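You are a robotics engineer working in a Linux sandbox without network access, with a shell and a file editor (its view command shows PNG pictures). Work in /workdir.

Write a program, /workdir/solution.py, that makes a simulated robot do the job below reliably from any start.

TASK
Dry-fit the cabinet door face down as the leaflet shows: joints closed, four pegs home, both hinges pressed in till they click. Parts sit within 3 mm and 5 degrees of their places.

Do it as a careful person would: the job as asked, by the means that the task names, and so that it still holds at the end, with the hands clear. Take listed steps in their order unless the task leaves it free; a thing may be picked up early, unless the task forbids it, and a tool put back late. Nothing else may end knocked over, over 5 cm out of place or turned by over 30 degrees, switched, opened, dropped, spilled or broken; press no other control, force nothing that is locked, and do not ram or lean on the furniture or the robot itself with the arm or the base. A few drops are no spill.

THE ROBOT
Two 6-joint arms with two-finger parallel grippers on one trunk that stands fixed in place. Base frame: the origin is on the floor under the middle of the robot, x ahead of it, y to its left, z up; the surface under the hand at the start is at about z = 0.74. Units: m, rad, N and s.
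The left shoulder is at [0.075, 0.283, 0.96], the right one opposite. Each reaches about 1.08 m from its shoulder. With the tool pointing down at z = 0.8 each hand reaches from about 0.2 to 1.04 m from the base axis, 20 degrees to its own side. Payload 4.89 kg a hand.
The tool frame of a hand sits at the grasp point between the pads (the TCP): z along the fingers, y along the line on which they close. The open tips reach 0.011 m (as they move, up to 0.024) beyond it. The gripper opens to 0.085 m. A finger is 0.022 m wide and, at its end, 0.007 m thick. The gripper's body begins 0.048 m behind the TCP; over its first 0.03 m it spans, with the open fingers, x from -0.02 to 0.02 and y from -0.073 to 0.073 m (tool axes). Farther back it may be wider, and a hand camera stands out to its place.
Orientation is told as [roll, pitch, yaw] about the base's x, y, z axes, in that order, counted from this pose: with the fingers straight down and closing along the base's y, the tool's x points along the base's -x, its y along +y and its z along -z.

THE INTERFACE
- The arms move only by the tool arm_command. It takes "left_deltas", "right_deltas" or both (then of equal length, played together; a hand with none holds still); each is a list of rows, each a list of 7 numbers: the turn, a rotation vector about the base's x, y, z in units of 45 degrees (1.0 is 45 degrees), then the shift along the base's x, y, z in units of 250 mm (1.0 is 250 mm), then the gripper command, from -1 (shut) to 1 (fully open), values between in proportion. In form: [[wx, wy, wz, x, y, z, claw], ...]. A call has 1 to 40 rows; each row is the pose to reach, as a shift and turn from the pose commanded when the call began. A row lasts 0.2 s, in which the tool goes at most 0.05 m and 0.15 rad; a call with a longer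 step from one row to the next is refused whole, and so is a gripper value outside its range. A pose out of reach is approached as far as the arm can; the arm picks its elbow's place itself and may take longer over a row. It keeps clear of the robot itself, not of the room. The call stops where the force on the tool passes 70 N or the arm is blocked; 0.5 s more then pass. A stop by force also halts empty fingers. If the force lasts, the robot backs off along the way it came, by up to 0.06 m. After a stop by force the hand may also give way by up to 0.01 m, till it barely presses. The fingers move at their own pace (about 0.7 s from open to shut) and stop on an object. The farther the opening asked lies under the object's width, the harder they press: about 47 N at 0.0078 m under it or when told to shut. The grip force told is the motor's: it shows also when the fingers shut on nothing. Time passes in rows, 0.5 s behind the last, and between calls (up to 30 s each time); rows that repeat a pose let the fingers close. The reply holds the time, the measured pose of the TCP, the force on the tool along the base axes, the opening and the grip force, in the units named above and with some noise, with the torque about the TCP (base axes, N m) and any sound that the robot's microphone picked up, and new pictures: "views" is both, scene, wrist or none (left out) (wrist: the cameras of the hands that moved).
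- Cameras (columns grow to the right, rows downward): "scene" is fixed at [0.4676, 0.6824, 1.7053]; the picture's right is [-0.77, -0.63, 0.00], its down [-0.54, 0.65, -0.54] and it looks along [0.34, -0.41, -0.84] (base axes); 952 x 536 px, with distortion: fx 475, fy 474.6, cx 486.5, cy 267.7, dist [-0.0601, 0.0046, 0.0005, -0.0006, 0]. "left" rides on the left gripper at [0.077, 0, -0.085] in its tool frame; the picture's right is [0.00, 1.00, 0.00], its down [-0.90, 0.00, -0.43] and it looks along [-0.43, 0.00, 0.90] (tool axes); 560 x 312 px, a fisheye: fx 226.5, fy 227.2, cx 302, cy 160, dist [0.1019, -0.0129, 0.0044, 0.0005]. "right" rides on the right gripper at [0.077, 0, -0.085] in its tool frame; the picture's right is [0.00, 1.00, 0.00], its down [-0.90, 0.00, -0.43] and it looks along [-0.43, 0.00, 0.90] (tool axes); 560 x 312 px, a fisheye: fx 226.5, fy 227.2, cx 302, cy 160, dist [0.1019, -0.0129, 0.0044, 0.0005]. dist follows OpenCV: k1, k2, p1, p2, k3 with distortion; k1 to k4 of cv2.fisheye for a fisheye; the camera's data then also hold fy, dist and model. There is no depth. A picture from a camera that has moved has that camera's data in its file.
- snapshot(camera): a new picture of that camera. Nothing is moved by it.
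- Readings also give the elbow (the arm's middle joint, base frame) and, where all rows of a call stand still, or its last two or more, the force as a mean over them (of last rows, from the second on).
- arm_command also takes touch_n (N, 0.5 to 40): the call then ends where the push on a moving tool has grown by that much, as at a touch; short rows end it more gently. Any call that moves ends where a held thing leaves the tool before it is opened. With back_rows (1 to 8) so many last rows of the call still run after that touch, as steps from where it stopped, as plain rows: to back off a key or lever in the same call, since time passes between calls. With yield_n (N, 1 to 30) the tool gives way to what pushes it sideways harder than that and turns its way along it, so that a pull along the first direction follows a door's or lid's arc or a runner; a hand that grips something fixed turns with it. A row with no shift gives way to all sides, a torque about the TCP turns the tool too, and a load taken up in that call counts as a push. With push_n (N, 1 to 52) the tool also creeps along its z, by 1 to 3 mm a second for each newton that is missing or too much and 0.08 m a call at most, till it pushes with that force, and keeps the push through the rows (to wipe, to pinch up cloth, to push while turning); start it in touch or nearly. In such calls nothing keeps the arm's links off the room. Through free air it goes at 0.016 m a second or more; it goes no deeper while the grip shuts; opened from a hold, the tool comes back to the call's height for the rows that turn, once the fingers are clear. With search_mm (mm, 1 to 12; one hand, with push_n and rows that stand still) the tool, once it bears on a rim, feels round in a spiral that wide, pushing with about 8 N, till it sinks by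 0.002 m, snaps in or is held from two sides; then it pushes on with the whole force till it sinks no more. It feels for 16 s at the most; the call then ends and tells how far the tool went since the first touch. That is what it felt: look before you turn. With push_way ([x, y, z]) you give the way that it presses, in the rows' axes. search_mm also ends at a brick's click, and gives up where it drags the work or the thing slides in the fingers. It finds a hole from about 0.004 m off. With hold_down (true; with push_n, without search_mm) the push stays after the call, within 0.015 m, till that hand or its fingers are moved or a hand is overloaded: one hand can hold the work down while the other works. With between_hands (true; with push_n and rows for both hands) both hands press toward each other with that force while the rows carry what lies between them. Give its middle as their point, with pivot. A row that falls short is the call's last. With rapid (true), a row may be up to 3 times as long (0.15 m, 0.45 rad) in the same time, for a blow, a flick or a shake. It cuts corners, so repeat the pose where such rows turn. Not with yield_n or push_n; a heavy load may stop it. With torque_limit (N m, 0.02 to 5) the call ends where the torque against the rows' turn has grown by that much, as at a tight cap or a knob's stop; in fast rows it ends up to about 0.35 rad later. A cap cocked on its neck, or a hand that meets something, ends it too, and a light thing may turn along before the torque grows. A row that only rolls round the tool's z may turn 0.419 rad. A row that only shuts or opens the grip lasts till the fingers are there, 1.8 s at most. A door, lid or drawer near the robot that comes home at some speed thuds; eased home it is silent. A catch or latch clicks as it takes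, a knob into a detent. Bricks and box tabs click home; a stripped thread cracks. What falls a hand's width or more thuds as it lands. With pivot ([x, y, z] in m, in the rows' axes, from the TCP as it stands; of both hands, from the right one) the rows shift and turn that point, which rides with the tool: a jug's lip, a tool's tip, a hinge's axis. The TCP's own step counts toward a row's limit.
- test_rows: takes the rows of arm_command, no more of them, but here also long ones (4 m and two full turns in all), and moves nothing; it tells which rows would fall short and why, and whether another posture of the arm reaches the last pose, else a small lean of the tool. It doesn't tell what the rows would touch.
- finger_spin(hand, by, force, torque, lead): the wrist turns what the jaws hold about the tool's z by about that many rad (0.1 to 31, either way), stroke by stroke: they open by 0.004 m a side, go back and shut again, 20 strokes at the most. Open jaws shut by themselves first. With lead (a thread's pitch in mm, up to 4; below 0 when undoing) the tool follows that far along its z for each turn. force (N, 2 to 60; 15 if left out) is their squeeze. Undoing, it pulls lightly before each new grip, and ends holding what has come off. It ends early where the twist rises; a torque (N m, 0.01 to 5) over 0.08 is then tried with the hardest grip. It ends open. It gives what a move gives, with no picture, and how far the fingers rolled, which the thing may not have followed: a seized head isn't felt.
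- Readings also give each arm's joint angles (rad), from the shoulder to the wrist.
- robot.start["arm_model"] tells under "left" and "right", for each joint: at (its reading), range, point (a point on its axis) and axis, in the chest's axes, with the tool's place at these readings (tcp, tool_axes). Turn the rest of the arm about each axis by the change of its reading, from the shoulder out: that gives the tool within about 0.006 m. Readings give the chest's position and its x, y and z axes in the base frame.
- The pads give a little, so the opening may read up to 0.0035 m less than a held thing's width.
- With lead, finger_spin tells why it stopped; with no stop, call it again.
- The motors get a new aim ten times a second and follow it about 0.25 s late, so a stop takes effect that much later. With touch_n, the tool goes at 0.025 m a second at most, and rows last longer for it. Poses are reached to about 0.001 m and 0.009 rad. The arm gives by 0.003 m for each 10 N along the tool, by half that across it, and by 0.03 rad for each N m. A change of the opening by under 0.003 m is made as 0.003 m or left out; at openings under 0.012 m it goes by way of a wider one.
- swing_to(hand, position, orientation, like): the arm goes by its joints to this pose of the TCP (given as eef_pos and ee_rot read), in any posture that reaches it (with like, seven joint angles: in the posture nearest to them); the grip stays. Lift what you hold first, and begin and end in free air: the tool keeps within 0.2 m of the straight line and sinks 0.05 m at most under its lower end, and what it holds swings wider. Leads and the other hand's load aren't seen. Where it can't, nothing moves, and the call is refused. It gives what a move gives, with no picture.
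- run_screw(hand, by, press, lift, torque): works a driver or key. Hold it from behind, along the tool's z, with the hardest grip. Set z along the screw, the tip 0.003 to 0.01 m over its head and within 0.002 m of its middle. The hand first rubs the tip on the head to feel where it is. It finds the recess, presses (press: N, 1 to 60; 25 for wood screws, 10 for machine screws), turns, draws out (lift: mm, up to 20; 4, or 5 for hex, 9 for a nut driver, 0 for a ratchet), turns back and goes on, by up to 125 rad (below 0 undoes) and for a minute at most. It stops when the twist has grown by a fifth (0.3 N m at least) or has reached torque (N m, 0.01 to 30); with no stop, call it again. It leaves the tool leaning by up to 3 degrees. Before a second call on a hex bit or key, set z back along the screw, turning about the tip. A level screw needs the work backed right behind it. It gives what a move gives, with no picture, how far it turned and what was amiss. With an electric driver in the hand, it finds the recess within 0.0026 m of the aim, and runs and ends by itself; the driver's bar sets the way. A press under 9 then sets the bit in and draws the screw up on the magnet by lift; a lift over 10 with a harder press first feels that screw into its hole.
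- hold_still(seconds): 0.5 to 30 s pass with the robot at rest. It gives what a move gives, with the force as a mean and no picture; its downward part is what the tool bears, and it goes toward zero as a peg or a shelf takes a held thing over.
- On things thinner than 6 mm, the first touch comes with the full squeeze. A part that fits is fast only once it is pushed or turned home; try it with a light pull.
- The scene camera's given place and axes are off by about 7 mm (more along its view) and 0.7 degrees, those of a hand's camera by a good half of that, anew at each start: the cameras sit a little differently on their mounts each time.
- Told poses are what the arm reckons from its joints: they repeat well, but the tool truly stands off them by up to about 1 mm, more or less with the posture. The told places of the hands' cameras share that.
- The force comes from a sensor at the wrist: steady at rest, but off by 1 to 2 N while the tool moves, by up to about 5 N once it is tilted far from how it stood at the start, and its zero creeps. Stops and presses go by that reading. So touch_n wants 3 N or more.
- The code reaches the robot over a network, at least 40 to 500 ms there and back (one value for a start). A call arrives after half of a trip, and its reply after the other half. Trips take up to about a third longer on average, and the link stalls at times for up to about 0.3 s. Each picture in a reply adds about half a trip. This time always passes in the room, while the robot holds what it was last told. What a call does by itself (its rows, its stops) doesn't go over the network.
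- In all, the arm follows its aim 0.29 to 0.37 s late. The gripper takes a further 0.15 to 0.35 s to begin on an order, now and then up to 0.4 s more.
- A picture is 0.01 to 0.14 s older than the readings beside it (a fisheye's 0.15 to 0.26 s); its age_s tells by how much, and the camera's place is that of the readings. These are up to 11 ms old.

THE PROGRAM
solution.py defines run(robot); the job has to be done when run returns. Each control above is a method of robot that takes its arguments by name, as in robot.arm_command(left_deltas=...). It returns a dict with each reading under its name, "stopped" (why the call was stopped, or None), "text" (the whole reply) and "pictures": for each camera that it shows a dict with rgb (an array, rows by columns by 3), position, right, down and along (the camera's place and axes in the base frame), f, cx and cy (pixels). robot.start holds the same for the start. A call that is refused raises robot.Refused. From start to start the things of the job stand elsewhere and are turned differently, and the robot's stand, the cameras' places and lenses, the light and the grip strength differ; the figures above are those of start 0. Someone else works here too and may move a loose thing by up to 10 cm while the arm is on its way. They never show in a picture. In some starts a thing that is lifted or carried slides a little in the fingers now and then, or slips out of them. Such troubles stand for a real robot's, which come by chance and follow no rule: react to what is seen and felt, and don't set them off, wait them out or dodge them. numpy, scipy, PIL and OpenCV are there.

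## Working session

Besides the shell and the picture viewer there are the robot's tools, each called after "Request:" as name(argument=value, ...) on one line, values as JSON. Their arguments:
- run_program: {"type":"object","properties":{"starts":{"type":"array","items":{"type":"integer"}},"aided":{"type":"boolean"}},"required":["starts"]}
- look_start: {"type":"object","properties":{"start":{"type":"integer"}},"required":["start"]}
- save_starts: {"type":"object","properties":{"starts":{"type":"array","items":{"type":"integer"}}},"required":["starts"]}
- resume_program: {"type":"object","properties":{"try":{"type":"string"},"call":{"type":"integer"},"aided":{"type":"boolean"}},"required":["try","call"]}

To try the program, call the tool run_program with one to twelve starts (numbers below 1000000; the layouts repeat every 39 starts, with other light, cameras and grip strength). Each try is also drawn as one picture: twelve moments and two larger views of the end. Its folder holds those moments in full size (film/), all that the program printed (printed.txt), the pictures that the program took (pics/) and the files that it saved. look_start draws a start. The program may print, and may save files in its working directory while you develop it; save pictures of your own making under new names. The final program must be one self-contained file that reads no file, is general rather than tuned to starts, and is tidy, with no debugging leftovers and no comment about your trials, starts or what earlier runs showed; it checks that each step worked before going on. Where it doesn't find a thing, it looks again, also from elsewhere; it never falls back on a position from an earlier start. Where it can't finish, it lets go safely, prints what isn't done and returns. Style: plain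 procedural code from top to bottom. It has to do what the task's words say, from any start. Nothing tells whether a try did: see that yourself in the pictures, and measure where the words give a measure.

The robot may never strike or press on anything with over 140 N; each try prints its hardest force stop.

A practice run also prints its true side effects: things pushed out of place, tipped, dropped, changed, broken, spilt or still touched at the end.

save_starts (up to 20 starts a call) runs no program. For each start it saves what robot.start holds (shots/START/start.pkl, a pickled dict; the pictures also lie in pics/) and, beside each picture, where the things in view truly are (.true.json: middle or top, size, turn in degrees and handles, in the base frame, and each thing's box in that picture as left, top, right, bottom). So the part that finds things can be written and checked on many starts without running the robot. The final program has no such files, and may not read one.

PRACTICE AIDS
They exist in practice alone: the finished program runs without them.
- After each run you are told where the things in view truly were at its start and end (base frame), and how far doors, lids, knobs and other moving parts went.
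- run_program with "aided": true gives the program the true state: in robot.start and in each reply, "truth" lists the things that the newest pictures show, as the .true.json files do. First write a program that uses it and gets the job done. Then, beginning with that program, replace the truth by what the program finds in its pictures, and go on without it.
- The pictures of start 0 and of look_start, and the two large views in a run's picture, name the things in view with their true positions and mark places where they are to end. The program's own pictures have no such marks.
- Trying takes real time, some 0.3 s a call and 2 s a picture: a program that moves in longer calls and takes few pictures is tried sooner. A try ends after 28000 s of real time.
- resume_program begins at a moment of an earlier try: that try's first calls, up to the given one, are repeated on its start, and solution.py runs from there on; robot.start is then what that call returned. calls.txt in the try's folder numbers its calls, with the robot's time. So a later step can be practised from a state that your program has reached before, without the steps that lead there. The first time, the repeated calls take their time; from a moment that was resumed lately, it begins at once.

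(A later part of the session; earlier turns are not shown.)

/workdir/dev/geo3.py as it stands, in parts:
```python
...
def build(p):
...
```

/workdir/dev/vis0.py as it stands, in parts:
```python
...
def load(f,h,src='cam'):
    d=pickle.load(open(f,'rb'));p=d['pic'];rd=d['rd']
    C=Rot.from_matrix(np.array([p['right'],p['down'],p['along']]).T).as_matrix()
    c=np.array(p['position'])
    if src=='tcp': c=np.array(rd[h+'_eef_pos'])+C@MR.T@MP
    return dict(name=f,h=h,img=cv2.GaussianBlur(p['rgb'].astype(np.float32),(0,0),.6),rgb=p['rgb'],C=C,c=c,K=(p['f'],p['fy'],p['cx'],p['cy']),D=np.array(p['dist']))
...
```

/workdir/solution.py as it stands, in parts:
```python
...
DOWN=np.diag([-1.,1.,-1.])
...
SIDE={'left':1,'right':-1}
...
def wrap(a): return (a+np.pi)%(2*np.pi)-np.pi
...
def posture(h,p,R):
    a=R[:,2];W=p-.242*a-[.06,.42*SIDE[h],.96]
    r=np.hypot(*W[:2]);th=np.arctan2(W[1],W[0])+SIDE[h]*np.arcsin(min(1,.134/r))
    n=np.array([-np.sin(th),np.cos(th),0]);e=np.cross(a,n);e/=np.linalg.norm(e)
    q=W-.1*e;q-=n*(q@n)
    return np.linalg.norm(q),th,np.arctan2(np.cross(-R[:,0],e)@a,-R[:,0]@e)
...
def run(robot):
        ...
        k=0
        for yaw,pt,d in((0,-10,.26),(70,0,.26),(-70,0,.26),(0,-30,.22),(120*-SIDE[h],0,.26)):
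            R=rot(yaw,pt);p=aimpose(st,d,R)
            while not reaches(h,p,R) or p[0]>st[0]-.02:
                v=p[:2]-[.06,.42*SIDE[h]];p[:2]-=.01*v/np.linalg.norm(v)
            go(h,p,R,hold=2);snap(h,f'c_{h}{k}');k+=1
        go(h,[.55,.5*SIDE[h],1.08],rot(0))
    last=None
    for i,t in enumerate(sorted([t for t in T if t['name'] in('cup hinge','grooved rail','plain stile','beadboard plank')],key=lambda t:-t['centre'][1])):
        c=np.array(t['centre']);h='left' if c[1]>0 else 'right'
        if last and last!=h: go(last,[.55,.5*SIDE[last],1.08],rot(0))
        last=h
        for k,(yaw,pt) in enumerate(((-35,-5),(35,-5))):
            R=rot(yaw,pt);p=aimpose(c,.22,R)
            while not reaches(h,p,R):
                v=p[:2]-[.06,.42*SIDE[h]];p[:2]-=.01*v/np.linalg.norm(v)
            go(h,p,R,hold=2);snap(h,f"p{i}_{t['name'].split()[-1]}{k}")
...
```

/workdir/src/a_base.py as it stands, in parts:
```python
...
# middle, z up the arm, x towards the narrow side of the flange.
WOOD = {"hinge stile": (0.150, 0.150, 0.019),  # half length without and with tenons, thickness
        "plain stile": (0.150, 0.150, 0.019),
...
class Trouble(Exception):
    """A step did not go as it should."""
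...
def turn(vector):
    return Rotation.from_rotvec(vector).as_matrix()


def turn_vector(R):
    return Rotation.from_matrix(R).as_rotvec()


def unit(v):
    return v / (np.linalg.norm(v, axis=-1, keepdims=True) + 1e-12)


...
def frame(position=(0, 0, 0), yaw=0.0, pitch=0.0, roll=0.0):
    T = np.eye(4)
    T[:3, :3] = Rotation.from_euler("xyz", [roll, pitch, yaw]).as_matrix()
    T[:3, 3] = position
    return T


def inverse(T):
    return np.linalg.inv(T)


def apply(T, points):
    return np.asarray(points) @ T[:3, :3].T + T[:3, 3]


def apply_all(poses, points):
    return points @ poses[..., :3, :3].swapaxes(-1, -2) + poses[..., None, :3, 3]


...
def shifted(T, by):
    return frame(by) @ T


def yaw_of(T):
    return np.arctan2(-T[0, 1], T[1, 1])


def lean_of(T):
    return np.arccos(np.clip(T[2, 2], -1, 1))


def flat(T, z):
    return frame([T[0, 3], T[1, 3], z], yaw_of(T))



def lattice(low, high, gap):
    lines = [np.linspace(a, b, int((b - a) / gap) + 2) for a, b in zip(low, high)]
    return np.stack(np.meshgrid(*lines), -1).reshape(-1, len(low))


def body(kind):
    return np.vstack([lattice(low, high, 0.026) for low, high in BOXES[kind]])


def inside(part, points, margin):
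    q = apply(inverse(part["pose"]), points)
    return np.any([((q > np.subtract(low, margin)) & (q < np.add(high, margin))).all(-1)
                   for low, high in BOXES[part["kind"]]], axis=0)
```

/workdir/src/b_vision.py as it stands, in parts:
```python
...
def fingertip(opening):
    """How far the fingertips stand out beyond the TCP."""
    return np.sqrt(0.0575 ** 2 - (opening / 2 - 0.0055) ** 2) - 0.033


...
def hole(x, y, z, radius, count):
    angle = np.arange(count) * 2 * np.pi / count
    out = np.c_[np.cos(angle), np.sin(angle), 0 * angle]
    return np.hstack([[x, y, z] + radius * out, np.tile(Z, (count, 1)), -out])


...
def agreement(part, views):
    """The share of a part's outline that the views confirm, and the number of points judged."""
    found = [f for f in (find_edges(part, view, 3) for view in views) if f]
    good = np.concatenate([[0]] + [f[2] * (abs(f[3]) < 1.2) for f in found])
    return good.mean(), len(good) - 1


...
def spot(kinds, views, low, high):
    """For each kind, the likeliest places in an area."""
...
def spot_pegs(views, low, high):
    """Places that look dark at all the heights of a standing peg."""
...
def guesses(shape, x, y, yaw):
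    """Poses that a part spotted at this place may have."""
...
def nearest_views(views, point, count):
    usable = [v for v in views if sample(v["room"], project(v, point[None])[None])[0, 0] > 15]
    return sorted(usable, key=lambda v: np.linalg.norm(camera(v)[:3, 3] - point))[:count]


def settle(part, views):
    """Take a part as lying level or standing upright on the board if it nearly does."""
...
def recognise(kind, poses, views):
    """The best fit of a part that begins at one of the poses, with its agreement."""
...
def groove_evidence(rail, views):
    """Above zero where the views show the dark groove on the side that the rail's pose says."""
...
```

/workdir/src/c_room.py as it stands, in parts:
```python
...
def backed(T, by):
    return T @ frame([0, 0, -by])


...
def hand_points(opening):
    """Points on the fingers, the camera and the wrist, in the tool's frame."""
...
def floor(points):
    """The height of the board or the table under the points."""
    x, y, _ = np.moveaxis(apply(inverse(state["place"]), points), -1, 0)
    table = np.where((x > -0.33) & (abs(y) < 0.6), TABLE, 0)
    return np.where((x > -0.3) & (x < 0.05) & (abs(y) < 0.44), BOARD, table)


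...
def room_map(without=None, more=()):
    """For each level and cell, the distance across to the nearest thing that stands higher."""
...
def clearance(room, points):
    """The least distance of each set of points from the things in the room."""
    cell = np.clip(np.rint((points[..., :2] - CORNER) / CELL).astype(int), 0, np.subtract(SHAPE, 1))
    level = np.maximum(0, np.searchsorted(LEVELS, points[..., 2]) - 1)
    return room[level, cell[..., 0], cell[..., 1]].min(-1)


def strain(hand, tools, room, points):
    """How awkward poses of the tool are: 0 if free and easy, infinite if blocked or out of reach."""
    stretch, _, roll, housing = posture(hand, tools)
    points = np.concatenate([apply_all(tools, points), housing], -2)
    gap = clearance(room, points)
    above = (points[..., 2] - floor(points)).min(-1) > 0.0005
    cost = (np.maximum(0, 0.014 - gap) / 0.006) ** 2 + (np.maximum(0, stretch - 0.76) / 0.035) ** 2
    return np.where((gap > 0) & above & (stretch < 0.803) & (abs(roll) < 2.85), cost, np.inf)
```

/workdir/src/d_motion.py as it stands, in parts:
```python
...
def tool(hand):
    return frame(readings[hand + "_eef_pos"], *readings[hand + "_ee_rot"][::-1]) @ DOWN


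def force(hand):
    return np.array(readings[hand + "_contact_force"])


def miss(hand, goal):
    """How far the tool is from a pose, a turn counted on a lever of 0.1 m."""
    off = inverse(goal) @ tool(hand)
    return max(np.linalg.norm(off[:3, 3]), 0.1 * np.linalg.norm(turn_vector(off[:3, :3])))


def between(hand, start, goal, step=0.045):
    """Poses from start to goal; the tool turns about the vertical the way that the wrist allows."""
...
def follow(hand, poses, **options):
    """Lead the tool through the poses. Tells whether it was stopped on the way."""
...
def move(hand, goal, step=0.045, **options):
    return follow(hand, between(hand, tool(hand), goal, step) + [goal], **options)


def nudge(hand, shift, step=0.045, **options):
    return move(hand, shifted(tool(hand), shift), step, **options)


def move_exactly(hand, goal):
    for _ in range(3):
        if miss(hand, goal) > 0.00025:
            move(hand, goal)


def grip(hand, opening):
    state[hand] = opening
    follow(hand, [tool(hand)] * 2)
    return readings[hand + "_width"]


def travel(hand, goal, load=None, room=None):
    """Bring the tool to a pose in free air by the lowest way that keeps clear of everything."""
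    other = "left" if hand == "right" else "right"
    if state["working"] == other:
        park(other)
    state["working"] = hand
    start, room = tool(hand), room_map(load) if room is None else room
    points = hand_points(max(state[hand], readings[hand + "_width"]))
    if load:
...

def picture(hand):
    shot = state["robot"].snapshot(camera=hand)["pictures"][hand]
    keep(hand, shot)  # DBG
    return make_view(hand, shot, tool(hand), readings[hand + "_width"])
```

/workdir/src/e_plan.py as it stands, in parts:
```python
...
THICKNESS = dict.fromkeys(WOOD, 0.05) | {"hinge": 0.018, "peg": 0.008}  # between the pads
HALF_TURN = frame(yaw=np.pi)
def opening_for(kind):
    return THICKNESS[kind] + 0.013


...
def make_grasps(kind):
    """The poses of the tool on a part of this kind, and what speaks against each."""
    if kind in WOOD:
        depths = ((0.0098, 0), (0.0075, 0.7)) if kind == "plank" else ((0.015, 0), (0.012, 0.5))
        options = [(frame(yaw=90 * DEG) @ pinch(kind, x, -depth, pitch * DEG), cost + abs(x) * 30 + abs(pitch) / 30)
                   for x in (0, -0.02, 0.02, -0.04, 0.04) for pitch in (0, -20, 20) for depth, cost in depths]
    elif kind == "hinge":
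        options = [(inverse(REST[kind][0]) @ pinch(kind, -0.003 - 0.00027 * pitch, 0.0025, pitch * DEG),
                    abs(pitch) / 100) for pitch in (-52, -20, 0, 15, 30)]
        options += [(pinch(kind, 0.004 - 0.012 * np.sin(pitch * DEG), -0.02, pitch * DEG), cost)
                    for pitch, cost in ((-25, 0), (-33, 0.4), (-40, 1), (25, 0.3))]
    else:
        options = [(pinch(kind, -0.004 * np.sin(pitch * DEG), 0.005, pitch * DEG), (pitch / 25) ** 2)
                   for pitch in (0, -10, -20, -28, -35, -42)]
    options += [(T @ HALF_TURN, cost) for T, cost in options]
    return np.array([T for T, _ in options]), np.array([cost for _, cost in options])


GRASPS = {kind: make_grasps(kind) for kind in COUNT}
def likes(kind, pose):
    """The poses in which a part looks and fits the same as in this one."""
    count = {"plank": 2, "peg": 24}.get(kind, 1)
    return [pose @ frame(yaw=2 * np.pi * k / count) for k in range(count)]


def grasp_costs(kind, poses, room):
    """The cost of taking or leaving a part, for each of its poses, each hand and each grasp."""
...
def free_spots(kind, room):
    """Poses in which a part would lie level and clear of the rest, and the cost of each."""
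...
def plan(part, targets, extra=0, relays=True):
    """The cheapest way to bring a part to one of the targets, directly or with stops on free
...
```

```bash
cd /workdir; python3 - <<'E'
p='src/e_plan.py';s=open(p).read()
s=s.replace("-0.004 * np.sin(pitch * DEG), 0.005","-0.009 * np.sin(pitch * DEG), 0.005")
open(p,'w').write(s)
p='src/d_motion.py';s=open(p).read()
i=s.index('def travel(');j=s.index('def picture')
s=s[:i]+'''def fly(hand, goal):
    """Rise above everything on the table and go straight to a pose up there."""
    start = tool(hand)
    up = shifted(start, max(0, 0.98 - start[2, 3]) * Z)
    if follow(hand, between(hand, start, up) + between(hand, up, goal) + [goal] * 2):
        raise Trouble("the %s hand was stopped on its way" % hand)


def park(hand):
    fly(hand, frame([0.52, 0.55 * SIDE[hand], 1.06]) @ DOWN)


def use(hand):
    """Get the other hand out of the way."""
    if state["working"] not in (hand, None):
        park(state["working"])
    state["working"] = hand


def travel(hand, goal, load=None):
    """Bring the tool to a pose in free air by the lowest way that keeps clear of everything."""
    use(hand)
    start, room = tool(hand), room_map(load)
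    points = hand_points(max(state[hand], readings[hand + "_width"]))
    if load:
        points = np.vstack([points, apply(inverse(load["grasp"]), body(load["kind"]))])
    routes = []
    for lift in (0, 0.02, 0.045, 0.08, 0.14):
        for pull in (0, 0.07, 0.16):
            height = max(start[2, 3], goal[2, 3]) + lift
            ups = [shifted(T, (height - T[2, 3]) * Z) for T in (start, goal)]
            stops = [start, ups[0], shifted(ups[0], -pull * X), shifted(ups[1], -pull * X), ups[1], goal]
            legs = [(a, b) for a, b in zip(stops, stops[1:]) if not np.allclose(a, b)] or [(goal, goal)]
            path = np.array([start] + [T for a, b in legs for T in between(hand, a, b, 0.015)])
            stretch, _, roll, housing = posture(hand, path)
            swept = np.concatenate([apply_all(path, points), housing], -2)
            across = swept[path[:, 2, 3] > height - 1e-6] - 0.008 * Z
            gap = clearance(room, across).min() if across[..., 2].min() > BOARD else 0
            cost = 200 * max(0, 0.015 - gap) + 2 * (clearance(room, swept).min() <= 0) + 3 * lift + pull
            routes.append((cost + 100 * max(0, stretch.max() - 0.805) + 5 * (abs(roll).max() > 3), legs))
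        if min(cost for cost, _ in routes) < 3 * lift + 0.1:
            break
    cost, legs = min(routes, key=lambda route: route[0])
    if cost > 0.7: log("awkward travel", hand, start[:3, 3], goal[:3, 3], round(cost, 2))  # DBG
    if follow(hand, [T for a, b in legs for T in between(hand, a, b)] + [goal] * 2):
        raise Trouble("the %s hand was stopped on its way" % hand)
    if miss(hand, goal) > 0.004:
        move(hand, goal)
    if miss(hand, goal) > 0.004:
        raise Trouble("the %s hand did not get where it was sent" % hand)


'''+s[j:]
open(p,'w').write(s)
E
cat > src/f_find.py <<'E'


# ---------------------------------------------------------------- looking for the parts

AREA = (0.53, -0.62), (1.17, 0.86)
ENOUGH = {"hinge stile": 0.6, "plain stile": 0.7, "rail": 0.7, "plank": 0.8, "hinge": 0.6, "peg": 0.8}


def of_kind(kind, placed):
    return [part for part in parts if part["kind"] == kind and part["placed"] == placed]


def overview():
    """Pictures of the whole table, each time from a little elsewhere."""
    swing = (0, 1, -1)[state["overviews"] % 3]
    state["overviews"] += 1
    views = []
    for hand, lanes in (("left", (0.66, 0.43, 0.19)), ("right", (-0.06, -0.25, -0.44))):
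        use(hand)
        state[hand] = 0.085
        for x, y in [(0.66, y) for y in lanes] + [(0.82, y) for y in lanes[::-1]]:
            fly(hand, frame([x, y + 0.04 * swing, 1.02], 20 * DEG * swing, -5 * DEG * (x > 0.7)) @ DOWN)
            views.append(picture(hand))
    return views


def view_of(hand, point, yaw=0, distance=0.2):
    """A picture of a point from above, or from as nearly above as the hand can get."""
    inward = unit(([0.06, 0.42 * SIDE[hand], 0] - point) * [1, 1, 0])
    poses, costs = [], []
    for pitch in (0, -10, -20, -30):
        for pull in np.arange(0, 0.3, 0.02):
            T = frame(point + pull * inward, yaw * DEG, pitch * DEG) @ DOWN
            poses.append(T @ frame(distance * np.array([0.43, 0, -0.9]) - [0.077, 0, -0.085]))
            costs.append(pull / 0.03 - pitch / 20)
    state[hand] = 0.085
    costs += strain(hand, np.array(poses), room_map(), hand_points(0.085))
    travel(hand, poses[costs.argmin()])
    return picture(hand)


def find_door():
    """Find the hinge stile at the fence, and set both hand cameras right by it."""
    views = overview()
    places = spot(["hinge stile"], views, *AREA)["hinge stile"]
    if not len(places):
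        raise Trouble("the hinge stile is not to be seen")
    x, y, yaw = places[0]
    state["place"] = frame([x, y, BOARD + 0.019], wrap(2 * yaw) / 2)
    for hand in ("right", "left"):
        own = [view_of(hand, state["place"][:3, 3], yaw, distance)
               for yaw, distance in ((70, 0.26), (0, 0.26), (0, 0.18), (-70, 0.26))]
        own.append(view_of(hand, state["place"][:3, 3], -120 * SIDE[hand], 0.26))
        own += [view for view in views if view["hand"] == hand]
        stile = {"kind": "hinge stile", "pose": state["place"], "placed": True}
        told = mounts[hand]
        fit([stile], own, (12, 8, 8, 5, 5, 3, 2, 1.5), give=1e-5, calibrate=True)
        fit([stile, {"kind": "pads", "pose": np.eye(4)}], own, give=1e-5, calibrate=True)
        log("calibrated", hand, stile["pose"][:3, 3], agreement(stile, own), (inverse(told) @ mounts[hand])[:3, 3])  # DBG
        if agreement(stile, own)[0] < ENOUGH["hinge stile"]:
            mounts[hand] = told
            raise Trouble("the hinge stile is not to be seen clearly")
    state["place"] = stile["pose"]
    parts.append(stile)
    survey(views)


def taken(kind, points):
    """Whether points of a part of this kind would lie in one that is known, or on the leaflet."""
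    x, y, _ = apply(inverse(state["place"]), np.mean(points, axis=0))
    rivals = [part for part in parts if part["kind"] == kind or (part["kind"] in WOOD and kind != "hinge")]
    return (x > 0.03 and abs(y) < 0.22) or any(inside(part, points, 0.002).mean() > 0.15 for part in rivals)


def identify(views):
    """Find all parts that are not yet placed."""
    parts[:] = [part for part in parts if part["placed"]]
    wanted = [kind for kind in COUNT if len(of_kind(kind, True)) < COUNT[kind]]
    shapes = [kind for kind in wanted if kind != "peg"] + ["standing hinge"] * ("hinge" in wanted)
    places = spot(shapes, views, *AREA)
    places["peg"] = spot_pegs(views, *apply(state["place"], [(-0.3, -0.44, 0), (0.04, 0.44, 0)])[:, :2])
    for kind in wanted:
        missing, found = COUNT[kind] - len(of_kind(kind, True)), []
        for shape in [kind] + ["standing hinge"] * (kind == "hinge"):
            free = [place for place in places[shape] if not taken(kind, [(*place[:2], BOARD + 0.01)])]
            found += [recognise(kind, guesses(shape, *place), views)
                      for place in free[:40 if kind == "peg" else missing + 3]]
        found.sort(key=lambda part: -part["score"])
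        log("candidates", kind, [round(part["score"], 2) for part in found[:7]])  # DBG
        for part in found:
            if part["score"] > ENOUGH[kind] and len(of_kind(kind, False)) < missing:
                if not taken(kind, apply(part["pose"], body(kind) * 0.6)):
                    settle(part, nearest_views(views, part["pose"][:3, 3], 4))
                    if kind == "rail" and groove_evidence(part, views) < 0:
                        part["pose"] = part["pose"] @ HALF_TURN
                    parts.append(part)
                    log("found", describe(part))  # DBG


def survey(views=()):
    """Find the loose parts afresh, looking again from elsewhere while any is missing."""
    views = list(views) or overview()
    for looks_left in (2, 1, 0):
        identify(views)
        if len(parts) == sum(COUNT.values()) or not looks_left:
            break
        views = overview() + views[:12]
    state["holder"] = state["holder"] or [flat(shifted(state["place"], part["pose"][:3, 3] - state["place"][:3, 3]),
                                               BOARD + 0.019) for part in of_kind("peg", False)]


def confirm(part, views):
    """Measure a loose part anew in close views. Tells whether it lay as it was thought to."""
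    kind, before = part["kind"], part["pose"]
    found = recognise(kind, [before], views)
    if found["score"] < ENOUGH[kind] + 0.12:
        shifts = lattice((-0.008, -0.008, 0), (0.008, 0.008, 0), 0.009)[::2] * (2 if kind in WOOD else 0.7)
        found = recognise(kind, [before] + [shifted(before, by) for by in shifts], views)
    log("confirm", kind, round(found["score"], 2), describe(found), "moved", offset_mm(before, found.get("pose", before)))  # DBG
    if found["score"] < ENOUGH[kind]:
        raise Trouble("a %s is not where it was" % kind)
    part["pose"] = found["pose"]
    settle(part, views)
    if kind == "rail": log("groove", groove_evidence(part, views))  # DBG
    if kind == "rail" and groove_evidence(part, views) < -0.05:
        part["pose"] = part["pose"] @ HALF_TURN
    return np.linalg.norm(apply(part["pose"], body(kind)) - apply(before, body(kind)), axis=1).max() < 0.008


def remeasure(part, views):
    """Measure a part of the door anew in close views."""
    before = part["pose"]
    for reaches in ((4, 3, 2, 1.5), (10, 6, 4, 2, 1.5)):
        part["pose"] = before
        fit([part], views, reaches, give=1e-5)
        share, count = agreement(part, views)
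        log("remeasure", part["kind"], round(share, 2), count, "moved", offset_mm(before, part["pose"]))  # DBG
        if share > 0.55 and count > 20:
            return
    part["pose"] = before
    raise Trouble("the %s is not where it was" % part["kind"])
E
cat > src/g_handle.py <<'E'


# ---------------------------------------------------------------- taking and leaving parts

ZONE = (-0.275, -0.16, -0.03), (0.03, 0.16, 0.03)  # what the assembly needs, from the door's place


def check_hold(hand, part):
    if abs(readings[hand + "_width"] - THICKNESS[part["kind"]]) > 0.0025:
        raise Trouble("the %s hand does not hold the %s" % (hand, part["kind"]))


def close_on(hand, part, grasp):
    """Come down on a part that has just been measured, and grip it."""
    goal = part["pose"] @ grasp
    state[hand] = opening_for(part["kind"])
    if miss(hand, backed(goal, 0.09)) > 0.012:
        travel(hand, backed(goal, 0.07))
    move(hand, backed(goal, 0.028), 0.03)
    if move(hand, goal, 0.004, touch_n=7):
        raise Trouble("a finger met something beside the %s" % part["kind"])
    move_exactly(hand, goal)
    grip(hand, 0)
    check_hold(hand, part)
    part["grasp"] = grasp


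def take(part, leg):
    """Look at a part closely and lift it, unless it lies otherwise than was planned for."""
    hand, part["pose"] = leg["hand"], leg["from"]
    log("take", describe(part), hand, "cost", round(leg["cost"], 1), "tool", describe_tool(leg["from"] @ leg["grasp"]), "->", describe_tool(leg["to"] @ leg["grasp"]), leg["last"])  # DBG
    state[hand] = opening_for(part["kind"])
    above = backed(part["pose"] @ leg["grasp"], 0.09)
    sideways = np.array([-1, 1, -0.6, 0.6]) * (0.125 if part["kind"] in WOOD else 0.07)
    sides = np.array([above @ frame(by * Y) for by in sideways])
    costs = strain(hand, sides, room_map(), hand_points(state[hand])) + [0, 0, 1.5, 1.5]
    views = []
    for pose in [sides[costs.argmin()]] * int(np.isfinite(costs.min())) + [above]:
        travel(hand, pose)
        views.append(picture(hand))
    if not confirm(part, views):
        return False
    close_on(hand, part, leg["grasp"])
    state["held"] = part
    nudge(hand, 0.03 * Z, 0.015)
    check_hold(hand, part)
    return True


def let_go(hand):
    grip(hand, min(0.085, readings[hand + "_width"] + 0.011))
    state["held"] = None
    move(hand, backed(tool(hand), 0.07), 0.025)


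def lower(hand, part, pose):
    """Carry a part over a pose and ease it down. Tells whether it got there."""
    goal = pose @ part["grasp"]
    travel(hand, shifted(goal, 0.025 * Z), part)
    check_hold(hand, part)
    move(hand, goal, 0.003, touch_n=5)
    check_hold(hand, part)
    return tool(hand)[2, 3] < goal[2, 3] + 0.008


def bring(part, targets, extra=0, but_last=False):
    """Bring a part to one of the targets; with but_last, give the last leg instead of going it."""
    for other in list(parts):
        higher = middle(other)[2] > middle(part)[2] + 0.001
        if higher and not other["placed"] and inside(part, apply(other["pose"], body(other["kind"])), 0.004).any():
            put_aside(other)
    for _ in range(6):
        leg = plan(part, targets, extra)
        if not np.isfinite(leg["cost"]):
            raise Trouble("there is no way to move the %s" % part["kind"])
        if leg["last"] and but_last:
            return leg
        if take(part, leg):
            if not lower(leg["hand"], part, leg["to"]):
                raise Trouble("something lies where the %s is to go" % part["kind"])
            part["pose"] = leg["to"]
            let_go(leg["hand"])
            if leg["last"]:
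                return leg
    raise Trouble("the %s does not get to its place" % part["kind"])


def middle(part):
    return apply(part["pose"], body(part["kind"])).mean(0)


def put_aside(part):
    spots, costs = free_spots(part["kind"], room_map(part, [(state["place"], ZONE)]))
    if not len(spots):
        raise Trouble("there is no room to put the %s aside" % part["kind"])
    bring(part, spots, costs)


def lying_in(box, but):
    """The loose parts, but for one, that reach into a box given from the door's place."""
    def reaches_in(part):
        q = apply(inverse(state["place"]) @ part["pose"], body(part["kind"]))
        return ((q > box[0]) & (q < box[1])).all(1).any()
    return [part for part in parts if part is not but and not part["placed"] and reaches_in(part)]


def recover():
    """Put back what a hand still holds, and get the hand free."""
    hand, part = state["working"], state["held"]
    if part and readings[hand + "_width"] > 0.004:
        try:
            nudge(hand, 0.02 * Z, 0.015)
            lower(hand, part, part["pose"])
        except Trouble:
            nudge(hand, -0.15 * Z, 0.004, touch_n=5)
    if hand:
        let_go(hand)
E
cat > src/h_steps.py <<'E'


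# ---------------------------------------------------------------- the frame and the planks

RAIL_X, RAIL_Y, PLAIN_X = -0.101, 0.125, -0.202  # places in the door, from the hinge stile
PLANK_RISE = 0.0066


def door():
    return of_kind("hinge stile", True)[0]["pose"]


def mouth():
    """The door's frame as the free ends of the two rails give it."""
    ends = [apply(rail["pose"], [0, 0.09 * np.sign(rail["pose"][1, 0]), 0]) for rail in of_kind("rail", True)]
    yaw = np.mean([wrap(2 * yaw_of(rail["pose"]) - np.pi) / 2 for rail in of_kind("rail", True)])
    log("rail ends apart", np.linalg.norm(ends[0] - ends[1]), "yaws", [round(wrap(2 * yaw_of(rail["pose"]) - np.pi) / 2 / DEG, 2) for rail in of_kind("rail", True)])  # DBG
    return frame(np.mean(ends, axis=0), yaw) @ frame([0.09 - RAIL_X, 0, 0])


def along_door(T, by):
    return shifted(T, state["place"][:3, :3] @ by)


def upright_grasp(part, poses):
    """The hand and the upright grasp in the middle that do best for all these poses of a part."""
    costs = grasp_costs(part["kind"], poses, room_map(part))[0]
    grasps = GRASPS[part["kind"]][0]
    stretch = np.array([posture(hand, poses[-1] @ grasps)[0] for hand in SIDE])
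    costs = costs + 100 * np.maximum(0, stretch - 0.77) + 20 * (abs(grasps[:, 1, 3]) > 0.001)
    h, g = np.unravel_index(costs.argmin(), costs.shape)
    return list(SIDE)[h], grasps[g]


def slide_in(hand, part, grasp, home, entry, short):
    """Grip a part that lies behind its joint and slide it in till it is short of home by so
    much. It enters the joint at the distance entry from home."""
    close_on(hand, part, grasp)
    goal, behind = home @ grasp, part["pose"] @ grasp
    for sideways, up in ((0, 0), (0.0007, 0), (-0.0007, 0), (0, 0.0007), (0, -0.0007), (0.0015, 0), (-0.0015, 0)):
        start = along_door(goal, [-entry - 0.004, sideways, up])
        if start[2, 3] > tool(hand)[2, 3] + 0.003:
            nudge(hand, (start[2, 3] - tool(hand)[2, 3]) * Z, 0.004)
        move(hand, start, 0.003, touch_n=6)
        move_exactly(hand, start)
        check_hold(hand, part)
        deep = min(0.012, entry - short)
        jammed = move(hand, along_door(start, [0.004 + deep, 0, 0]), 0.0006, touch_n=5)
        if not jammed and entry - deep > short:
            move(hand, along_door(goal, [-short, sideways, up]), 0.002 if short > 0 else 0.0008, touch_n=5)
        left = (inverse(state["place"]) @ goal - inverse(state["place"]) @ tool(hand))[0, 3]
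        log("slid", part["kind"], sideways, up, "jammed", jammed, "left", round(left * 1000, 1), "F", force(hand))  # DBG
        if left < entry - 0.007:
            part.update(pose=along_door(home, [-left, 0, 0]), placed=True)
            return let_go(hand)
        nudge(hand, -0.004 * X, 0.002)
    move(hand, behind, 0.004, touch_n=6)
    raise Trouble("the %s does not enter its joint" % part["kind"])


def push(part, home, firmly):
    """Push a part that has entered its joint home with the flanks of the fingers."""
    rail = part["kind"] == "rail"
    opening, rear = (0.012, 0.104) if rail else (0.085, 0.025)
    at = [frame(T[:3, 3], yaw_of(state["place"])) @ frame([-rear - 0.011, 0, fingertip(opening) - 0.011]) @ DOWN
          for T in (part["pose"], home)]
    hand = min(SIDE, key=lambda hand: posture(hand, at[1])[0] - 0.04 * (hand == state["working"]))
    start = along_door(at[0], [-0.006, 0, 0])
    state[hand] = opening
    travel(hand, shifted(start, 0.03 * Z))
    if move(hand, start, 0.004, touch_n=7):
        raise Trouble("a finger met something behind the %s" % part["kind"])
    gap = np.linalg.norm(at[1][:3, 3] - start[:3, 3])
    if not move(hand, along_door(at[1], [-0.004, 0, 0]), 0.0015, touch_n=firmly):
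        move(hand, along_door(at[1], [0.004, 0, 0]), 0.0004, touch_n=firmly)
    log("pushed", part["kind"], "from", round(gap * 1000, 1), "left", offset_mm(at[1], tool(hand)), "F", force(hand))  # DBG
    part["pose"] = along_door(home, [min(0, tool(hand)[0, 3] - at[1][0, 3]), 0, 0])
    nudge(hand, -0.005 * X, 0.005)
    nudge(hand, 0.05 * Z)
    return hand


def gap_of(part, home):
    """How far the ends of a part are from home."""
    ends = [(0, s * WOOD[part["kind"]][0], 0) for s in (-1, 1)]
    gap = np.abs(apply(part["pose"], ends) - apply(home, ends))[:, 0].max()
    log("gap", part["kind"], offset_mm(home, part["pose"]), round(gap * 1000, 2))  # DBG
    return gap


def fit_rail():
    lanes = {side: ((-0.265, side * RAIL_Y - 0.05, -0.03), (0, side * RAIL_Y + 0.05, 0.03)) for side in (-1, 1)}
    for rail in of_kind("rail", True):
        del lanes[np.sign(rail["pose"][1, 0])]
    places = {side: frame([RAIL_X, side * RAIL_Y, 0], side * 90 * DEG) for side in lanes}
    stages = {side: along_door(door() @ places[side], [-0.042, 0, 0]) for side in lanes}
    rail, side = min(((rail, side) for rail in loose("rail") for side in lanes),
                     key=lambda c: len(lying_in(lanes[c[1]], c[0])) + np.linalg.norm(middle(c[0]) - stages[c[1]][:3, 3]))
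    for other in lying_in(lanes[side], rail):
        put_aside(other)
    for _ in range(3):
        bring(rail, [stages[side]])
        hand, grasp = upright_grasp(rail, [rail["pose"], door() @ places[side]])
        points = apply(door(), [(-0.13, 0.01 * side, 0), (-0.05, 0.11 * side, 0)])
        views = [view_of(hand, point) for point in points]
        remeasure(of_kind("hinge stile", True)[0], views)
        if confirm(rail, views):
            slide_in(hand, rail, grasp, door() @ places[side], 0.028, -0.001)
            rail["home"] = places[side]
            return close_joint(rail, hand)
    raise Trouble("the rail does not stay where it is laid")


def fit_across(kind, place, stage_x, entry, short):
    """Fit a plank or the plain stile between or onto the rails."""
    part = min(loose(kind), key=lambda part: len(lying_in(ZONE, part)) + np.linalg.norm(middle(part) - door()[:3, 3]))
    for other in lying_in(ZONE, part):
        put_aside(other)
    stage = flat(door() @ frame([stage_x, 0, 0], yaw_of(place)), BOARD + WOOD[kind][2])
    for _ in range(3):
        bring(part, likes(kind, stage))
        part["pose"] = stage
        hand, grasp = upright_grasp(part, [stage, along_door(door() @ place, [-short, 0, 0])])
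        views = [view_of(hand, point) for point in apply(door(), [(-0.18, -0.07, 0), (-0.18, 0.07, 0)])]
        for rail in of_kind("rail", True):
            remeasure(rail, views)
        if confirm(part, views):
            slide_in(hand, part, grasp, mouth() @ place, entry, short)
            part["home"] = place
            return close_joint(part, hand, push(part, door() @ place, 4))
    raise Trouble("the %s does not stay where it is laid" % kind)


def close_joint(part, hand, *_):
    """Look whether a part is home, and push it on while it is not."""
    for firmly in (5, 6.5, 8, None):
        x, y = part["home"][:2, 3]
        points = [(x - 0.04, 0.5 * y, 0), (-0.05, 0.9 * y, 0)] if y else [(x + 0.02, -0.06, 0), (x + 0.02, 0.06, 0)]
        views = [view_of(state["working"], point) for point in apply(door(), points)]
        remeasure(of_kind("hinge stile", True)[0], views)
        remeasure(part, views)
        if gap_of(part, door() @ part["home"]) < 0.0012:
            part["closed"] = True
            return
        if firmly:
            push(part, door() @ part["home"], firmly)
    raise Trouble("the joint of the %s does not close" % part["kind"])


def fit_plank():
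    place = frame([-0.05 * (len(of_kind("plank", True)) + 1), 0, PLANK_RISE - 0.007])
    fit_across("plank", place, -0.24, place[0, 3] + 0.202, 0.018)


def fit_plain_stile():
    fit_across("plain stile", frame([PLAIN_X, 0, 0], np.pi), -0.25, 0.028, 0.016)


def loose(kind):
    if not of_kind(kind, False):
        raise Trouble("no %s is to be seen" % kind)
    return of_kind(kind, False)


# ---------------------------------------------------------------- pegs and hinges

def fetch_for(part, stile, place):
    """Measure a hole of a stile, take the part for it, and hold it just over the hole."""
    kind = part["kind"]
    for _ in range(3):
        leg = bring(part, likes(kind, stile["pose"] @ place), but_last=True)
        hand, seat = leg["hand"], inverse(stile["pose"]) @ leg["to"]
        points = apply(stile["pose"], [place[:3, 3] * [1, k, 0] for k in (0.3, 1)])
        remeasure(stile, [view_of(hand, point, distance=0.18) for point in points])
        if take(part, leg):
            goal = stile["pose"] @ seat @ part["grasp"]
            travel(hand, shifted(goal, 0.04 * Z), part)
            check_hold(hand, part)
            return hand, goal
    raise Trouble("the %s does not stay where it is" % kind)


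def height_over(hand, goal):
    return tool(hand)[2, 3] - goal[2, 3]


def enter(hand, goal, depth):
    """Lower what the hand holds into a hole of this depth, feeling for it if it meets the rim."""
    move(hand, shifted(goal, (depth + 0.004) * Z), 0.01)
    move_exactly(hand, shifted(goal, (depth + 0.004) * Z))
    nudge(hand, -0.011 * Z, 0.0006, touch_n=5)
    log("entered", round(height_over(hand, goal) * 1000, 1), "of", depth, "F", force(hand))  # DBG
    if height_over(hand, goal) > depth - 0.003:
        follow(hand, [tool(hand)] * 2, push_n=12, search_mm=4, push_way=[0, 0, -1])
        log("searched", offset_mm(goal, tool(hand)), "F", force(hand), readings["text"][:400])  # DBG
    if height_over(hand, goal) > depth - 0.003:
        raise Trouble("the hole is not to be found")


def press(hand, most, done):
    """Press straight down in small steps till done says so or the force is at its most."""
    for _ in range(16):
        if done() or force(hand)[2] > most:
            break
        nudge(hand, np.r_[0.0001 * force(hand)[:2], -0.003], 0.001)
        log("press", tool(hand)[:3, 3], "F", force(hand), state["sounds"])  # DBG


def fit_peg():
    holes = [(stile, y) for stile in of_kind("hinge stile", True) + of_kind("plain stile", True)
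             for y in (-RAIL_Y, RAIL_Y)]
    holes = [(stile, y) for stile, y in holes if not any(
        inside(peg, apply(stile["pose"], [-0.013, y, 0]), 0.01) for peg in of_kind("peg", True))]
    stile, y = holes[0]
    place = frame([-0.013, y, 0.004])
    peg = min(loose("peg"), key=lambda peg: plan(peg, likes("peg", stile["pose"] @ place), relays=False)["cost"])
    hand, goal = fetch_for(peg, stile, place)
    enter(hand, goal, 0.016)
    peg.update(pose=stile["pose"] @ place, placed=True)
    state["held"] = None
    press(hand, 14, lambda: False)
    log("peg at", offset_mm(goal, tool(hand)))  # DBG
    let_go(hand)
    peg["closed"] = True


def fit_hinge():
    stile = of_kind("hinge stile", True)[0]
    place = frame([0.0025, 0.07 if of_kind("hinge", True) else -0.07, 0.027])
    hinge = min(loose("hinge"), key=lambda hinge: np.linalg.norm(middle(hinge) - door()[:3, 3]))
    hand, goal = fetch_for(hinge, stile, place)
    enter(hand, goal, 0.012)
    hinge.update(pose=stile["pose"] @ place, placed=True)
    state["held"], state["sounds"] = None, ""
    press(hand, 55, lambda: state["sounds"])
    log("hinge at", offset_mm(goal, tool(hand)), state["sounds"])  # DBG
    let_go(hand)
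    hinge["closed"] = True
E
cat > src/z_run.py <<'E'


# ---------------------------------------------------------------- the job

STEPS = (("hinge stile", find_door), ("rail", fit_rail), ("plank", fit_plank),
         ("plain stile", fit_plain_stile), ("peg", fit_peg), ("hinge", fit_hinge))


def run(robot):
    state.update(robot=robot, left=0.085, right=0.085, working="right", held=None, holder=[], overviews=0, sounds="")
    readings.update(robot.start)
    restore()  # DBG
    troubles = 0
    for kind, step in STEPS:
        while len(of_kind(kind, True)) < COUNT[kind]:
            checkpoint(kind)  # DBG
            try:
                step()
            except Trouble as trouble:
                print("TROUBLE:", trouble)
                troubles += 1
                recover()
                if troubles > MAX_TROUBLES:
                    print("Not done:", kind)
                    return
                if parts:
                    survey()
    park(state["working"])
E
cat > dev/dbg.py <<'E'


# DEBUG HELPERS
import pickle, time, base64
np.set_printoptions(precision=4, suppress=True, linewidth=200)
CALLS = [0]
TRACE = open("trace.txt", "w")
def log(*a):
    s = " ".join(str(x) for x in a).replace("np.float64", "")
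    print("[%d %.0fs]" % (CALLS[0], readings.get("clock", 0)), s, flush=True); TRACE.write("## " + s + "\n")
def trace(hand, reply, n, options):
    CALLS[0] += 1
    TRACE.write("%d %.1f %s n=%d %s p=%s r=%s F=%s w=%.4f %s %s\n" % (CALLS[0], reply["clock"], hand, n, options, reply[hand + "_eef_pos"], reply[hand + "_ee_rot"], reply[hand + "_contact_force"], reply[hand + "_width"], (reply["stopped"] or "")[:110], reply.get("heard", ""))); TRACE.flush()
    if reply.get("heard"): log("HEARD", reply["heard"])
    if reply["stopped"] and "as much as was asked" not in reply["stopped"]: log("STOPPED", reply["stopped"])
def keep(hand, shot):
    CALLS[0] += 1
    pic = dict(shot); pic["rgb"] = cv2.imencode(".png", shot["rgb"], [cv2.IMWRITE_PNG_COMPRESSION, 1])[1]
    pickle.dump(dict(pic=pic, h=hand, rd={k: v for k, v in readings.items() if k.startswith(hand)}, mounts=dict(mounts), parts=parts, place=state.get("place")), open("v%04d.pkl" % CALLS[0], "wb"))
def describe(part):
    if "pose" not in part: return part["kind"]
    T = part["pose"]; return "%s %s yaw %.1f lean %.1f" % (part["kind"], T[:3, 3], yaw_of(T) / DEG, lean_of(T) / DEG)
def describe_tool(T):
    return "%s %s" % (T[:3, 3].round(3), Rotation.from_matrix((T @ DOWN)[:3, :3]).as_euler("xyz", degrees=True).round())
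def offset_mm(a, b):
    return "%s %.2fdeg" % (((b[:3, 3] - a[:3, 3]) * 1000).round(1), turn_vector(b[:3, :3] @ a[:3, :3].T)[2] / DEG)
def checkpoint(kind):
    log("==== step", kind, "cpu", round(time.process_time()))
    pickle.dump(dict(parts=parts, mounts=mounts, state={k: v for k, v in state.items() if k != "robot"}, calls=CALLS[0]), open("ck%04d.pkl" % CALLS[0], "wb"))
def restore():
    if RESUME:
        d = pickle.loads(base64.b64decode(RESUME)); parts[:] = d["parts"]; mounts.update(d["mounts"]); state.update(d["state"]); CALLS[0] = d["calls"]
E
cat > build.py <<'E'
"""python3 build.py [final | CHECKPOINT.pkl]"""
import glob,sys,base64,os
src="".join(open(f).read() for f in sorted(glob.glob('/workdir/src/[a-z]_*.py')))
arg=sys.argv[1] if len(sys.argv)>1 else ''
if arg=='final':
    src="".join(l for l in src.splitlines(True) if not l.rstrip().endswith('# DBG'))
else:
    src+=open('/workdir/dev/dbg.py').read()+"RESUME = %r\nMAX_TROUBLES = %s\n"%(base64.b64encode(open(arg,'rb').read()) if arg else None,os.environ.get('MT',3))
open('/workdir/solution.py','w').write(src);compile(src,'s','exec');print(len(src.splitlines()),'lines')
E
cp solution.py dev/collect.py; python3 build.py
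```

```text
1358 lines
```

```bash
cd /workdir; cat > dev/mock.py <<'E'
import sys,glob,json,time,os
os.chdir('/tmp')
for f in sorted(glob.glob('/workdir/src/[a-z]_*.py')): exec(compile(open(f).read(),f,'exec'))
exec(open('/workdir/dev/dbg.py').read());RESUME=None;MAX_TROUBLES=0
V=os.environ.get('V');LOG=[]
def log(*a):
    LOG.append(a)
    if V or a[0]=='awkward travel' or (a[0]=='take' and a[4]>6): print('   ',*a)
checkpoint=lambda k:None;trace=lambda *a:None
class Bot:
    def __init__(s):
        s.start={};s.rows=0;s.calls=0
        for h in SIDE: s.start.update({h+'_eef_pos':[.58,.32*SIDE[h],1.04],h+'_ee_rot':[0,0,0],h+'_width':.085,h+'_contact_force':[0,0,0]})
    def arm_command(s,**k):
        h=[x for x in SIDE if x+'_deltas' in k][0];rows=np.array(k[h+'_deltas']);T=tool(h);s.rows+=len(rows);s.calls+=1
        assert len(rows)<=40
        P=np.vstack([np.zeros(7),rows])
        assert np.linalg.norm(np.diff(P[:,3:6],axis=0),axis=1).max()*.25<=.05
        assert max(np.linalg.norm(turn_vector(turn(a[:3]*45*DEG)@turn(b[:3]*45*DEG).T)) for a,b in zip(P,P[1:]))<=.15
        T[:3,3]+=rows[-1,3:6]*.25;T[:3,:3]=turn(rows[-1,:3]*45*DEG)@T[:3,:3]
        w=state[h] or THICKNESS[CUR[0]]
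        return {'stopped':None,'text':'',h+'_eef_pos':T[:3,3],h+'_ee_rot':Rotation.from_matrix((T@DOWN)[:3,:3]).as_euler('xyz'),h+'_width':w}
CUR=[None];PICS=[0]
def picture(h): PICS[0]+=1
def confirm(p,v): CUR[0]=p['kind'];return True
def remeasure(p,v):
    if 'home' in p: p['pose']=door()@p['home']
def press(*a): pass
def survey(*a): pass
KN={'grooved rail':'rail','beadboard plank':'plank','cup hinge':'hinge','plain stile':'plain stile'}
def load(s):
    t=json.load(open(f'/workdir/shots/{s}/pics/000_scene.true.json'));t=t if isinstance(t,list) else t['things']
    b=[o for o in t if o['name']=='door parts board'][0]['centre']
    state['place']=frame([b[0]+.125,b[1],.768]);parts[:]=[dict(kind='hinge stile',pose=state['place'],placed=True)]
    for o in t:
        k=KN.get(o['name'])
        if not k: continue
        yaw=(o['yaw']+(0 if k=='rail' else 90))*DEG
        if k=='hinge': T=frame(o['centre'],yaw,-o['tilt']*DEG)
        else:
            best=None
            for az in np.arange(0,360,10)*DEG:
                T=frame(o['centre'],yaw);T[:3,:3]=turn(np.array([np.cos(az),np.sin(az),0])*o['tilt']*DEG)@T[:3,:3];T=T@frame([0,0,WOOD[k][2]/2])
                q=apply(T,body(k));c=(q[:,2]-floor(q)).min()
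                if best is None or c>best[0]: best=(c,T)
            T=best[1]
        parts.append(dict(kind=k,pose=T,placed=False))
    for i in range(4): parts.append(dict(kind='peg',pose=state['place']@frame([0,-.2-.04*i,.001]),placed=False))
    state['holder']=[state['place']@frame([0,-.2-.04*i,0]) for i in range(4)]
for s in map(int,sys.argv[1:]):
    parts.clear();LOG.clear();PICS[0]=0;t0=time.time();b=Bot()
    STEPS=(('hinge stile',lambda:load(s)),)+STEPS[1:]
    run(b)
    T=[l for l in LOG if l[0]=='take']
    print(s,'takes',len(T),'maxcost',max(l[4] for l in T),'calls',b.calls,'rows',b.rows,'pics',PICS[0],'cpu',round(time.time()-t0),flush=True)
E
V=1 python3 dev/mock.py 2 2>&1 | cut -c1-220 | tail -70
```

```text
    take rail [0.766  0.001  0.7675] yaw 150.0 lean 0.0 left cost 0.4 tool [0.766 0.001 0.774] [   0.    0. -120.] -> [0.757 0.005 0.774] [0. 0. 0.] True
    slid rail 0 0 jammed False left -1.0 F [0 0 0]
    gap rail [0. 0. 0.] 0.00deg 0.0
    take hinge [0.753 0.266 0.761] yaw -157.0 lean 104.0 left cost 0.7 tool [0.756 0.267 0.776] [   0.    0. -157.] -> [0.617 0.604 0.767] [ 0.  0. 30.] True
    take rail [ 0.735  -0.17    0.7675] yaw 90.0 lean 0.0 left cost 2.1 tool [ 0.728 -0.17   0.776] [ -0. -20.  -0.] -> [0.75  0.255 0.777] [ -0. -20.  -0.] True
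    slid rail 0 0 jammed False left -1.0 F [0 0 0]
    gap rail [0. 0. 0.] 0.00deg 0.0
    take plank [0.735 0.345 0.761] yaw -90.0 lean 0.0 left cost 0.6 tool [0.735 0.345 0.772] [ 0.  0. -0.] -> [0.66  0.13  0.772] [ 0.  0. 90.] True
    rail ends apart 0.25 yaws [np.float64(0.0), np.float64(-0.0)]
    slid plank 0 0 jammed False left 18.0 F [0 0 0]
    pushed plank from 24.0 left [4. 0. 0.] 0.00deg F [0 0 0]
    gap plank [0. 0. 0.] 0.00deg 0.0
    take plank [0.735 0.43  0.761] yaw -90.0 lean 0.0 left cost 0.6 tool [0.735 0.43  0.772] [ 0.  0. -0.] -> [0.66  0.13  0.772] [ 0.  0. 90.] True
    rail ends apart 0.25 yaws [np.float64(0.0), np.float64(-0.0)]
    slid plank 0 0 jammed False left 18.0 F [0 0 0]
    pushed plank from 24.0 left [4. 0. 0.] 0.00deg F [0 0 0]
    gap plank [0. 0. 0.] 0.00deg 0.0
    take plank [0.735 0.515 0.761] yaw 90.0 lean 0.0 left cost 0.7 tool [0.735 0.515 0.772] [  0.   0. 180.] -> [0.66  0.13  0.772] [ 0.  0. 90.] True
    rail ends apart 0.25 yaws [np.float64(0.0), np.float64(-0.0)]
    slid plank 0 0 jammed False left 18.0 F [0 0 0]
    pushed plank from 24.0 left [4. 0. 0.] 0.00deg F [0 0 0]
    gap plank [0. 0. 0.] 0.00deg 0.0
    take plain stile [ 0.724  -0.3142  0.7674] yaw -109.9 lean 7.0 right cost 0.8 tool [ 0.724 -0.315  0.773] [  7.   2. -20.] -> [0.65  0.13  0.774] [  0.   0. -90.] True
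    rail ends apart 0.25 yaws [np.float64(0.0), np.float64(-0.0)]
    slid plain stile 0 0 jammed False left 16.0 F [0 0 0]
    pushed plain stile from 22.0 left [4. 0. 0.] 0.00deg F [0 0 0]
    gap plain stile [0. 0. 0.] 0.00deg 0.0
    awkward travel right [ 0.52 -0.55  1.06] [0.8603 0.0925 0.8402] 2.61
    take peg [ 0.9   -0.11   0.769] yaw -0.0 lean 0.0 right cost 1.3 tool [ 0.897 -0.11   0.8  ] [  0. -10.   0.] -> [0.885 0.004 0.803] [  0. -10.  30.] True
    entered 9.0 of 0.016 F [0 0 0]
    peg at [0. 0. 9.] -0.00deg
    awkward travel left [0.52 0.55 1.06] [0.8866 0.1675 0.845 ] 2.28
    take peg [ 0.9   -0.07   0.769] yaw -30.0 lean 0.0 left cost 2.5 tool [ 0.895 -0.067  0.801] [  0. -20. -30.] -> [0.882 0.256 0.804] [ -0. -20. -15.] True
    entered 9.0 of 0.016 F [0 0 0]
    peg at [0. 0. 9.] 0.00deg
    awkward travel right [ 0.52 -0.55  1.06] [0.7106 0.1675 0.845 ] 3.42
    take peg [ 0.9   -0.15   0.769] yaw -0.0 lean 0.0 right cost 2.0 tool [ 0.897 -0.15   0.8  ] [  0. -10.   0.] -> [0.709 0.253 0.803] [  0. -10.  45.] True
    entered 9.0 of 0.016 F [0 0 0]
    peg at [0. 0. 9.] -0.00deg
    take peg [ 0.9   -0.19   0.769] yaw 15.0 lean 0.0 right cost 1.0 tool [ 0.897 -0.191  0.8  ] [  0. -10.  15.] -> [0.709 0.004 0.803] [  0. -10.  30.] True
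    entered 9.0 of 0.016 F [0 0 0]
    peg at [0. 0. 9.] -0.00deg
TROUBLE: there is no way to move the hinge
Not done: hinge
2 takes 11 maxcost 2.5 calls 238 rows 2067 pics 54 cpu 17
```

```bash
cd /workdir; python3 - <<'E'
p='src/d_motion.py';s=open(p).read()
a=s.index("            height = max(start[2, 3], goal[2, 3]) + lift");b=s.index("            gap = clearance(room, across)")
s=s[:a]+'''            height = min(max(start[2, 3], goal[2, 3]), 0.86) + lift
            ups = [shifted(T, max(0, height - T[2, 3]) * Z) for T in (start, goal)]
            stops = [start, ups[0], shifted(ups[0], -pull * X), shifted(ups[1], -pull * X), ups[1], goal]
            legs = [(a, b) for a, b in zip(stops, stops[1:]) if not np.allclose(a, b)] or [(goal, goal)]
            path = np.array([start] + [T for a, b in legs for T in between(hand, a, b, 0.015)])
            stretch, _, roll, housing = posture(hand, path)
            swept = np.concatenate([apply_all(path, points), housing], -2)
            across = swept[path[:, 2, 3] > height - 0.001] - 0.008 * Z
'''+s[b:]
open(p,'w').write(s)
E
cat > /tmp/t.py <<'E'
import sys;sys.argv=sys.argv[:1]
exec(open('/workdir/dev/mock.py').read())
load(2);parts[1:]=[]
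room=room_map()
for nm,T in (('bore',door()@frame([.0025,-.07,.027])),('stand',frame([.725,.43,.788],90*DEG)),('lie',frame([.725,.43,.761],90*DEG,-104*DEG))):
    print(nm);print(grasp_costs('hinge',[T],room)[0].round(1))
T=frame([.725,.43,.788],90*DEG)@GRASPS['hinge'][0][9]
P=apply(T,hand_points(.031));print(describe_tool(T),P[P[:,2].argmin()])
T=frame([.725,.43,.761],90*DEG,-104*DEG)@GRASPS['hinge'][0][9]
P=apply(T,hand_points(.031));print(describe_tool(T),P[P[:,2].argmin()])
E
python3 /tmp/t.py
```

```text
bore
[[inf inf inf inf inf 0.2 0.6 1.2 inf inf inf inf inf inf inf inf inf inf]
 [inf inf inf inf inf 0.6 0.6 1.2 inf inf inf inf inf inf 0.6 0.6 1.2 inf]]
stand
[[0.7 0.4 inf inf inf 0.2 0.6 1.2 0.5 0.7 inf inf inf inf 0.2 0.6 1.2 0.5]
 [inf inf inf inf inf inf inf inf inf inf inf inf inf inf inf inf inf inf]]
lie
[[inf 0.4 0.2 0.3 0.5 inf inf inf inf 0.7 0.4 0.2 0.3 0.5 inf inf inf inf]
 [inf inf inf inf inf inf inf inf inf inf inf inf inf inf inf inf inf inf]]
[0.725 0.446 0.793] [  0. -52. -90.] [0.7    0.5657 0.7657]
[0.725 0.422 0.775] [  0.  52. -90.] [0.7095 0.4342 0.7515]
```

```bash
cd /workdir; python3 - <<'E'
p='src/c_room.py';s=open(p).read()
s=s.replace('''    above = (points[..., 2] - floor(points)).min(-1) > 0.0005
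''','''    above = ((points[..., 2] - floor(points)).min(-1) > 0.0005) & (tools[..., 2, 2] < -0.55)
''')
open(p,'w').write(s)
E
cat > /tmp/t.py <<'E'
import sys;sys.argv=sys.argv[:1]+['2']
exec(open('/workdir/dev/mock.py').read())
for h in of_kind('hinge',False):
    room=room_map(h);print(describe(h));print(grasp_costs('hinge',[h['pose'],door()@frame([.0025,-.07,.027])],room).round(1))
    sp,c=free_spots('hinge',room);print(len(sp))
E
python3 /tmp/t.py | tail -22
```

```text
TROUBLE: there is no way to move the hinge
Not done: hinge
2 takes 11 maxcost 2.5 calls 238 rows 2039 pics 54 cpu 17
hinge [0.62   0.6052 0.752 ] yaw 30.0 lean 104.0
[[[0.6 0.3 0.1 0.3 0.5 inf inf inf inf inf inf inf inf inf inf inf inf inf]
  [inf inf inf inf inf inf inf inf inf inf inf inf inf inf inf inf inf inf]]

 [[inf inf inf inf inf 0.2 0.6 1.2 inf inf inf inf inf inf inf inf inf inf]
  [inf inf inf inf inf 0.6 0.6 1.2 inf inf inf inf inf inf 0.6 0.6 1.2 inf]]]
500
hinge [0.953 0.52  0.757] yaw 168.0 lean 112.0
[[[inf inf inf inf inf inf inf inf inf inf inf inf inf inf inf inf inf inf]
  [inf inf inf inf inf inf inf inf inf inf inf inf inf inf inf inf inf inf]]

 [[inf inf inf inf inf 0.2 0.6 1.2 inf inf inf inf inf inf inf inf inf inf]
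  [inf inf inf inf inf 0.6 0.6 1.2 inf inf inf inf inf inf 0.6 0.6 1.2 inf]]]
500
```

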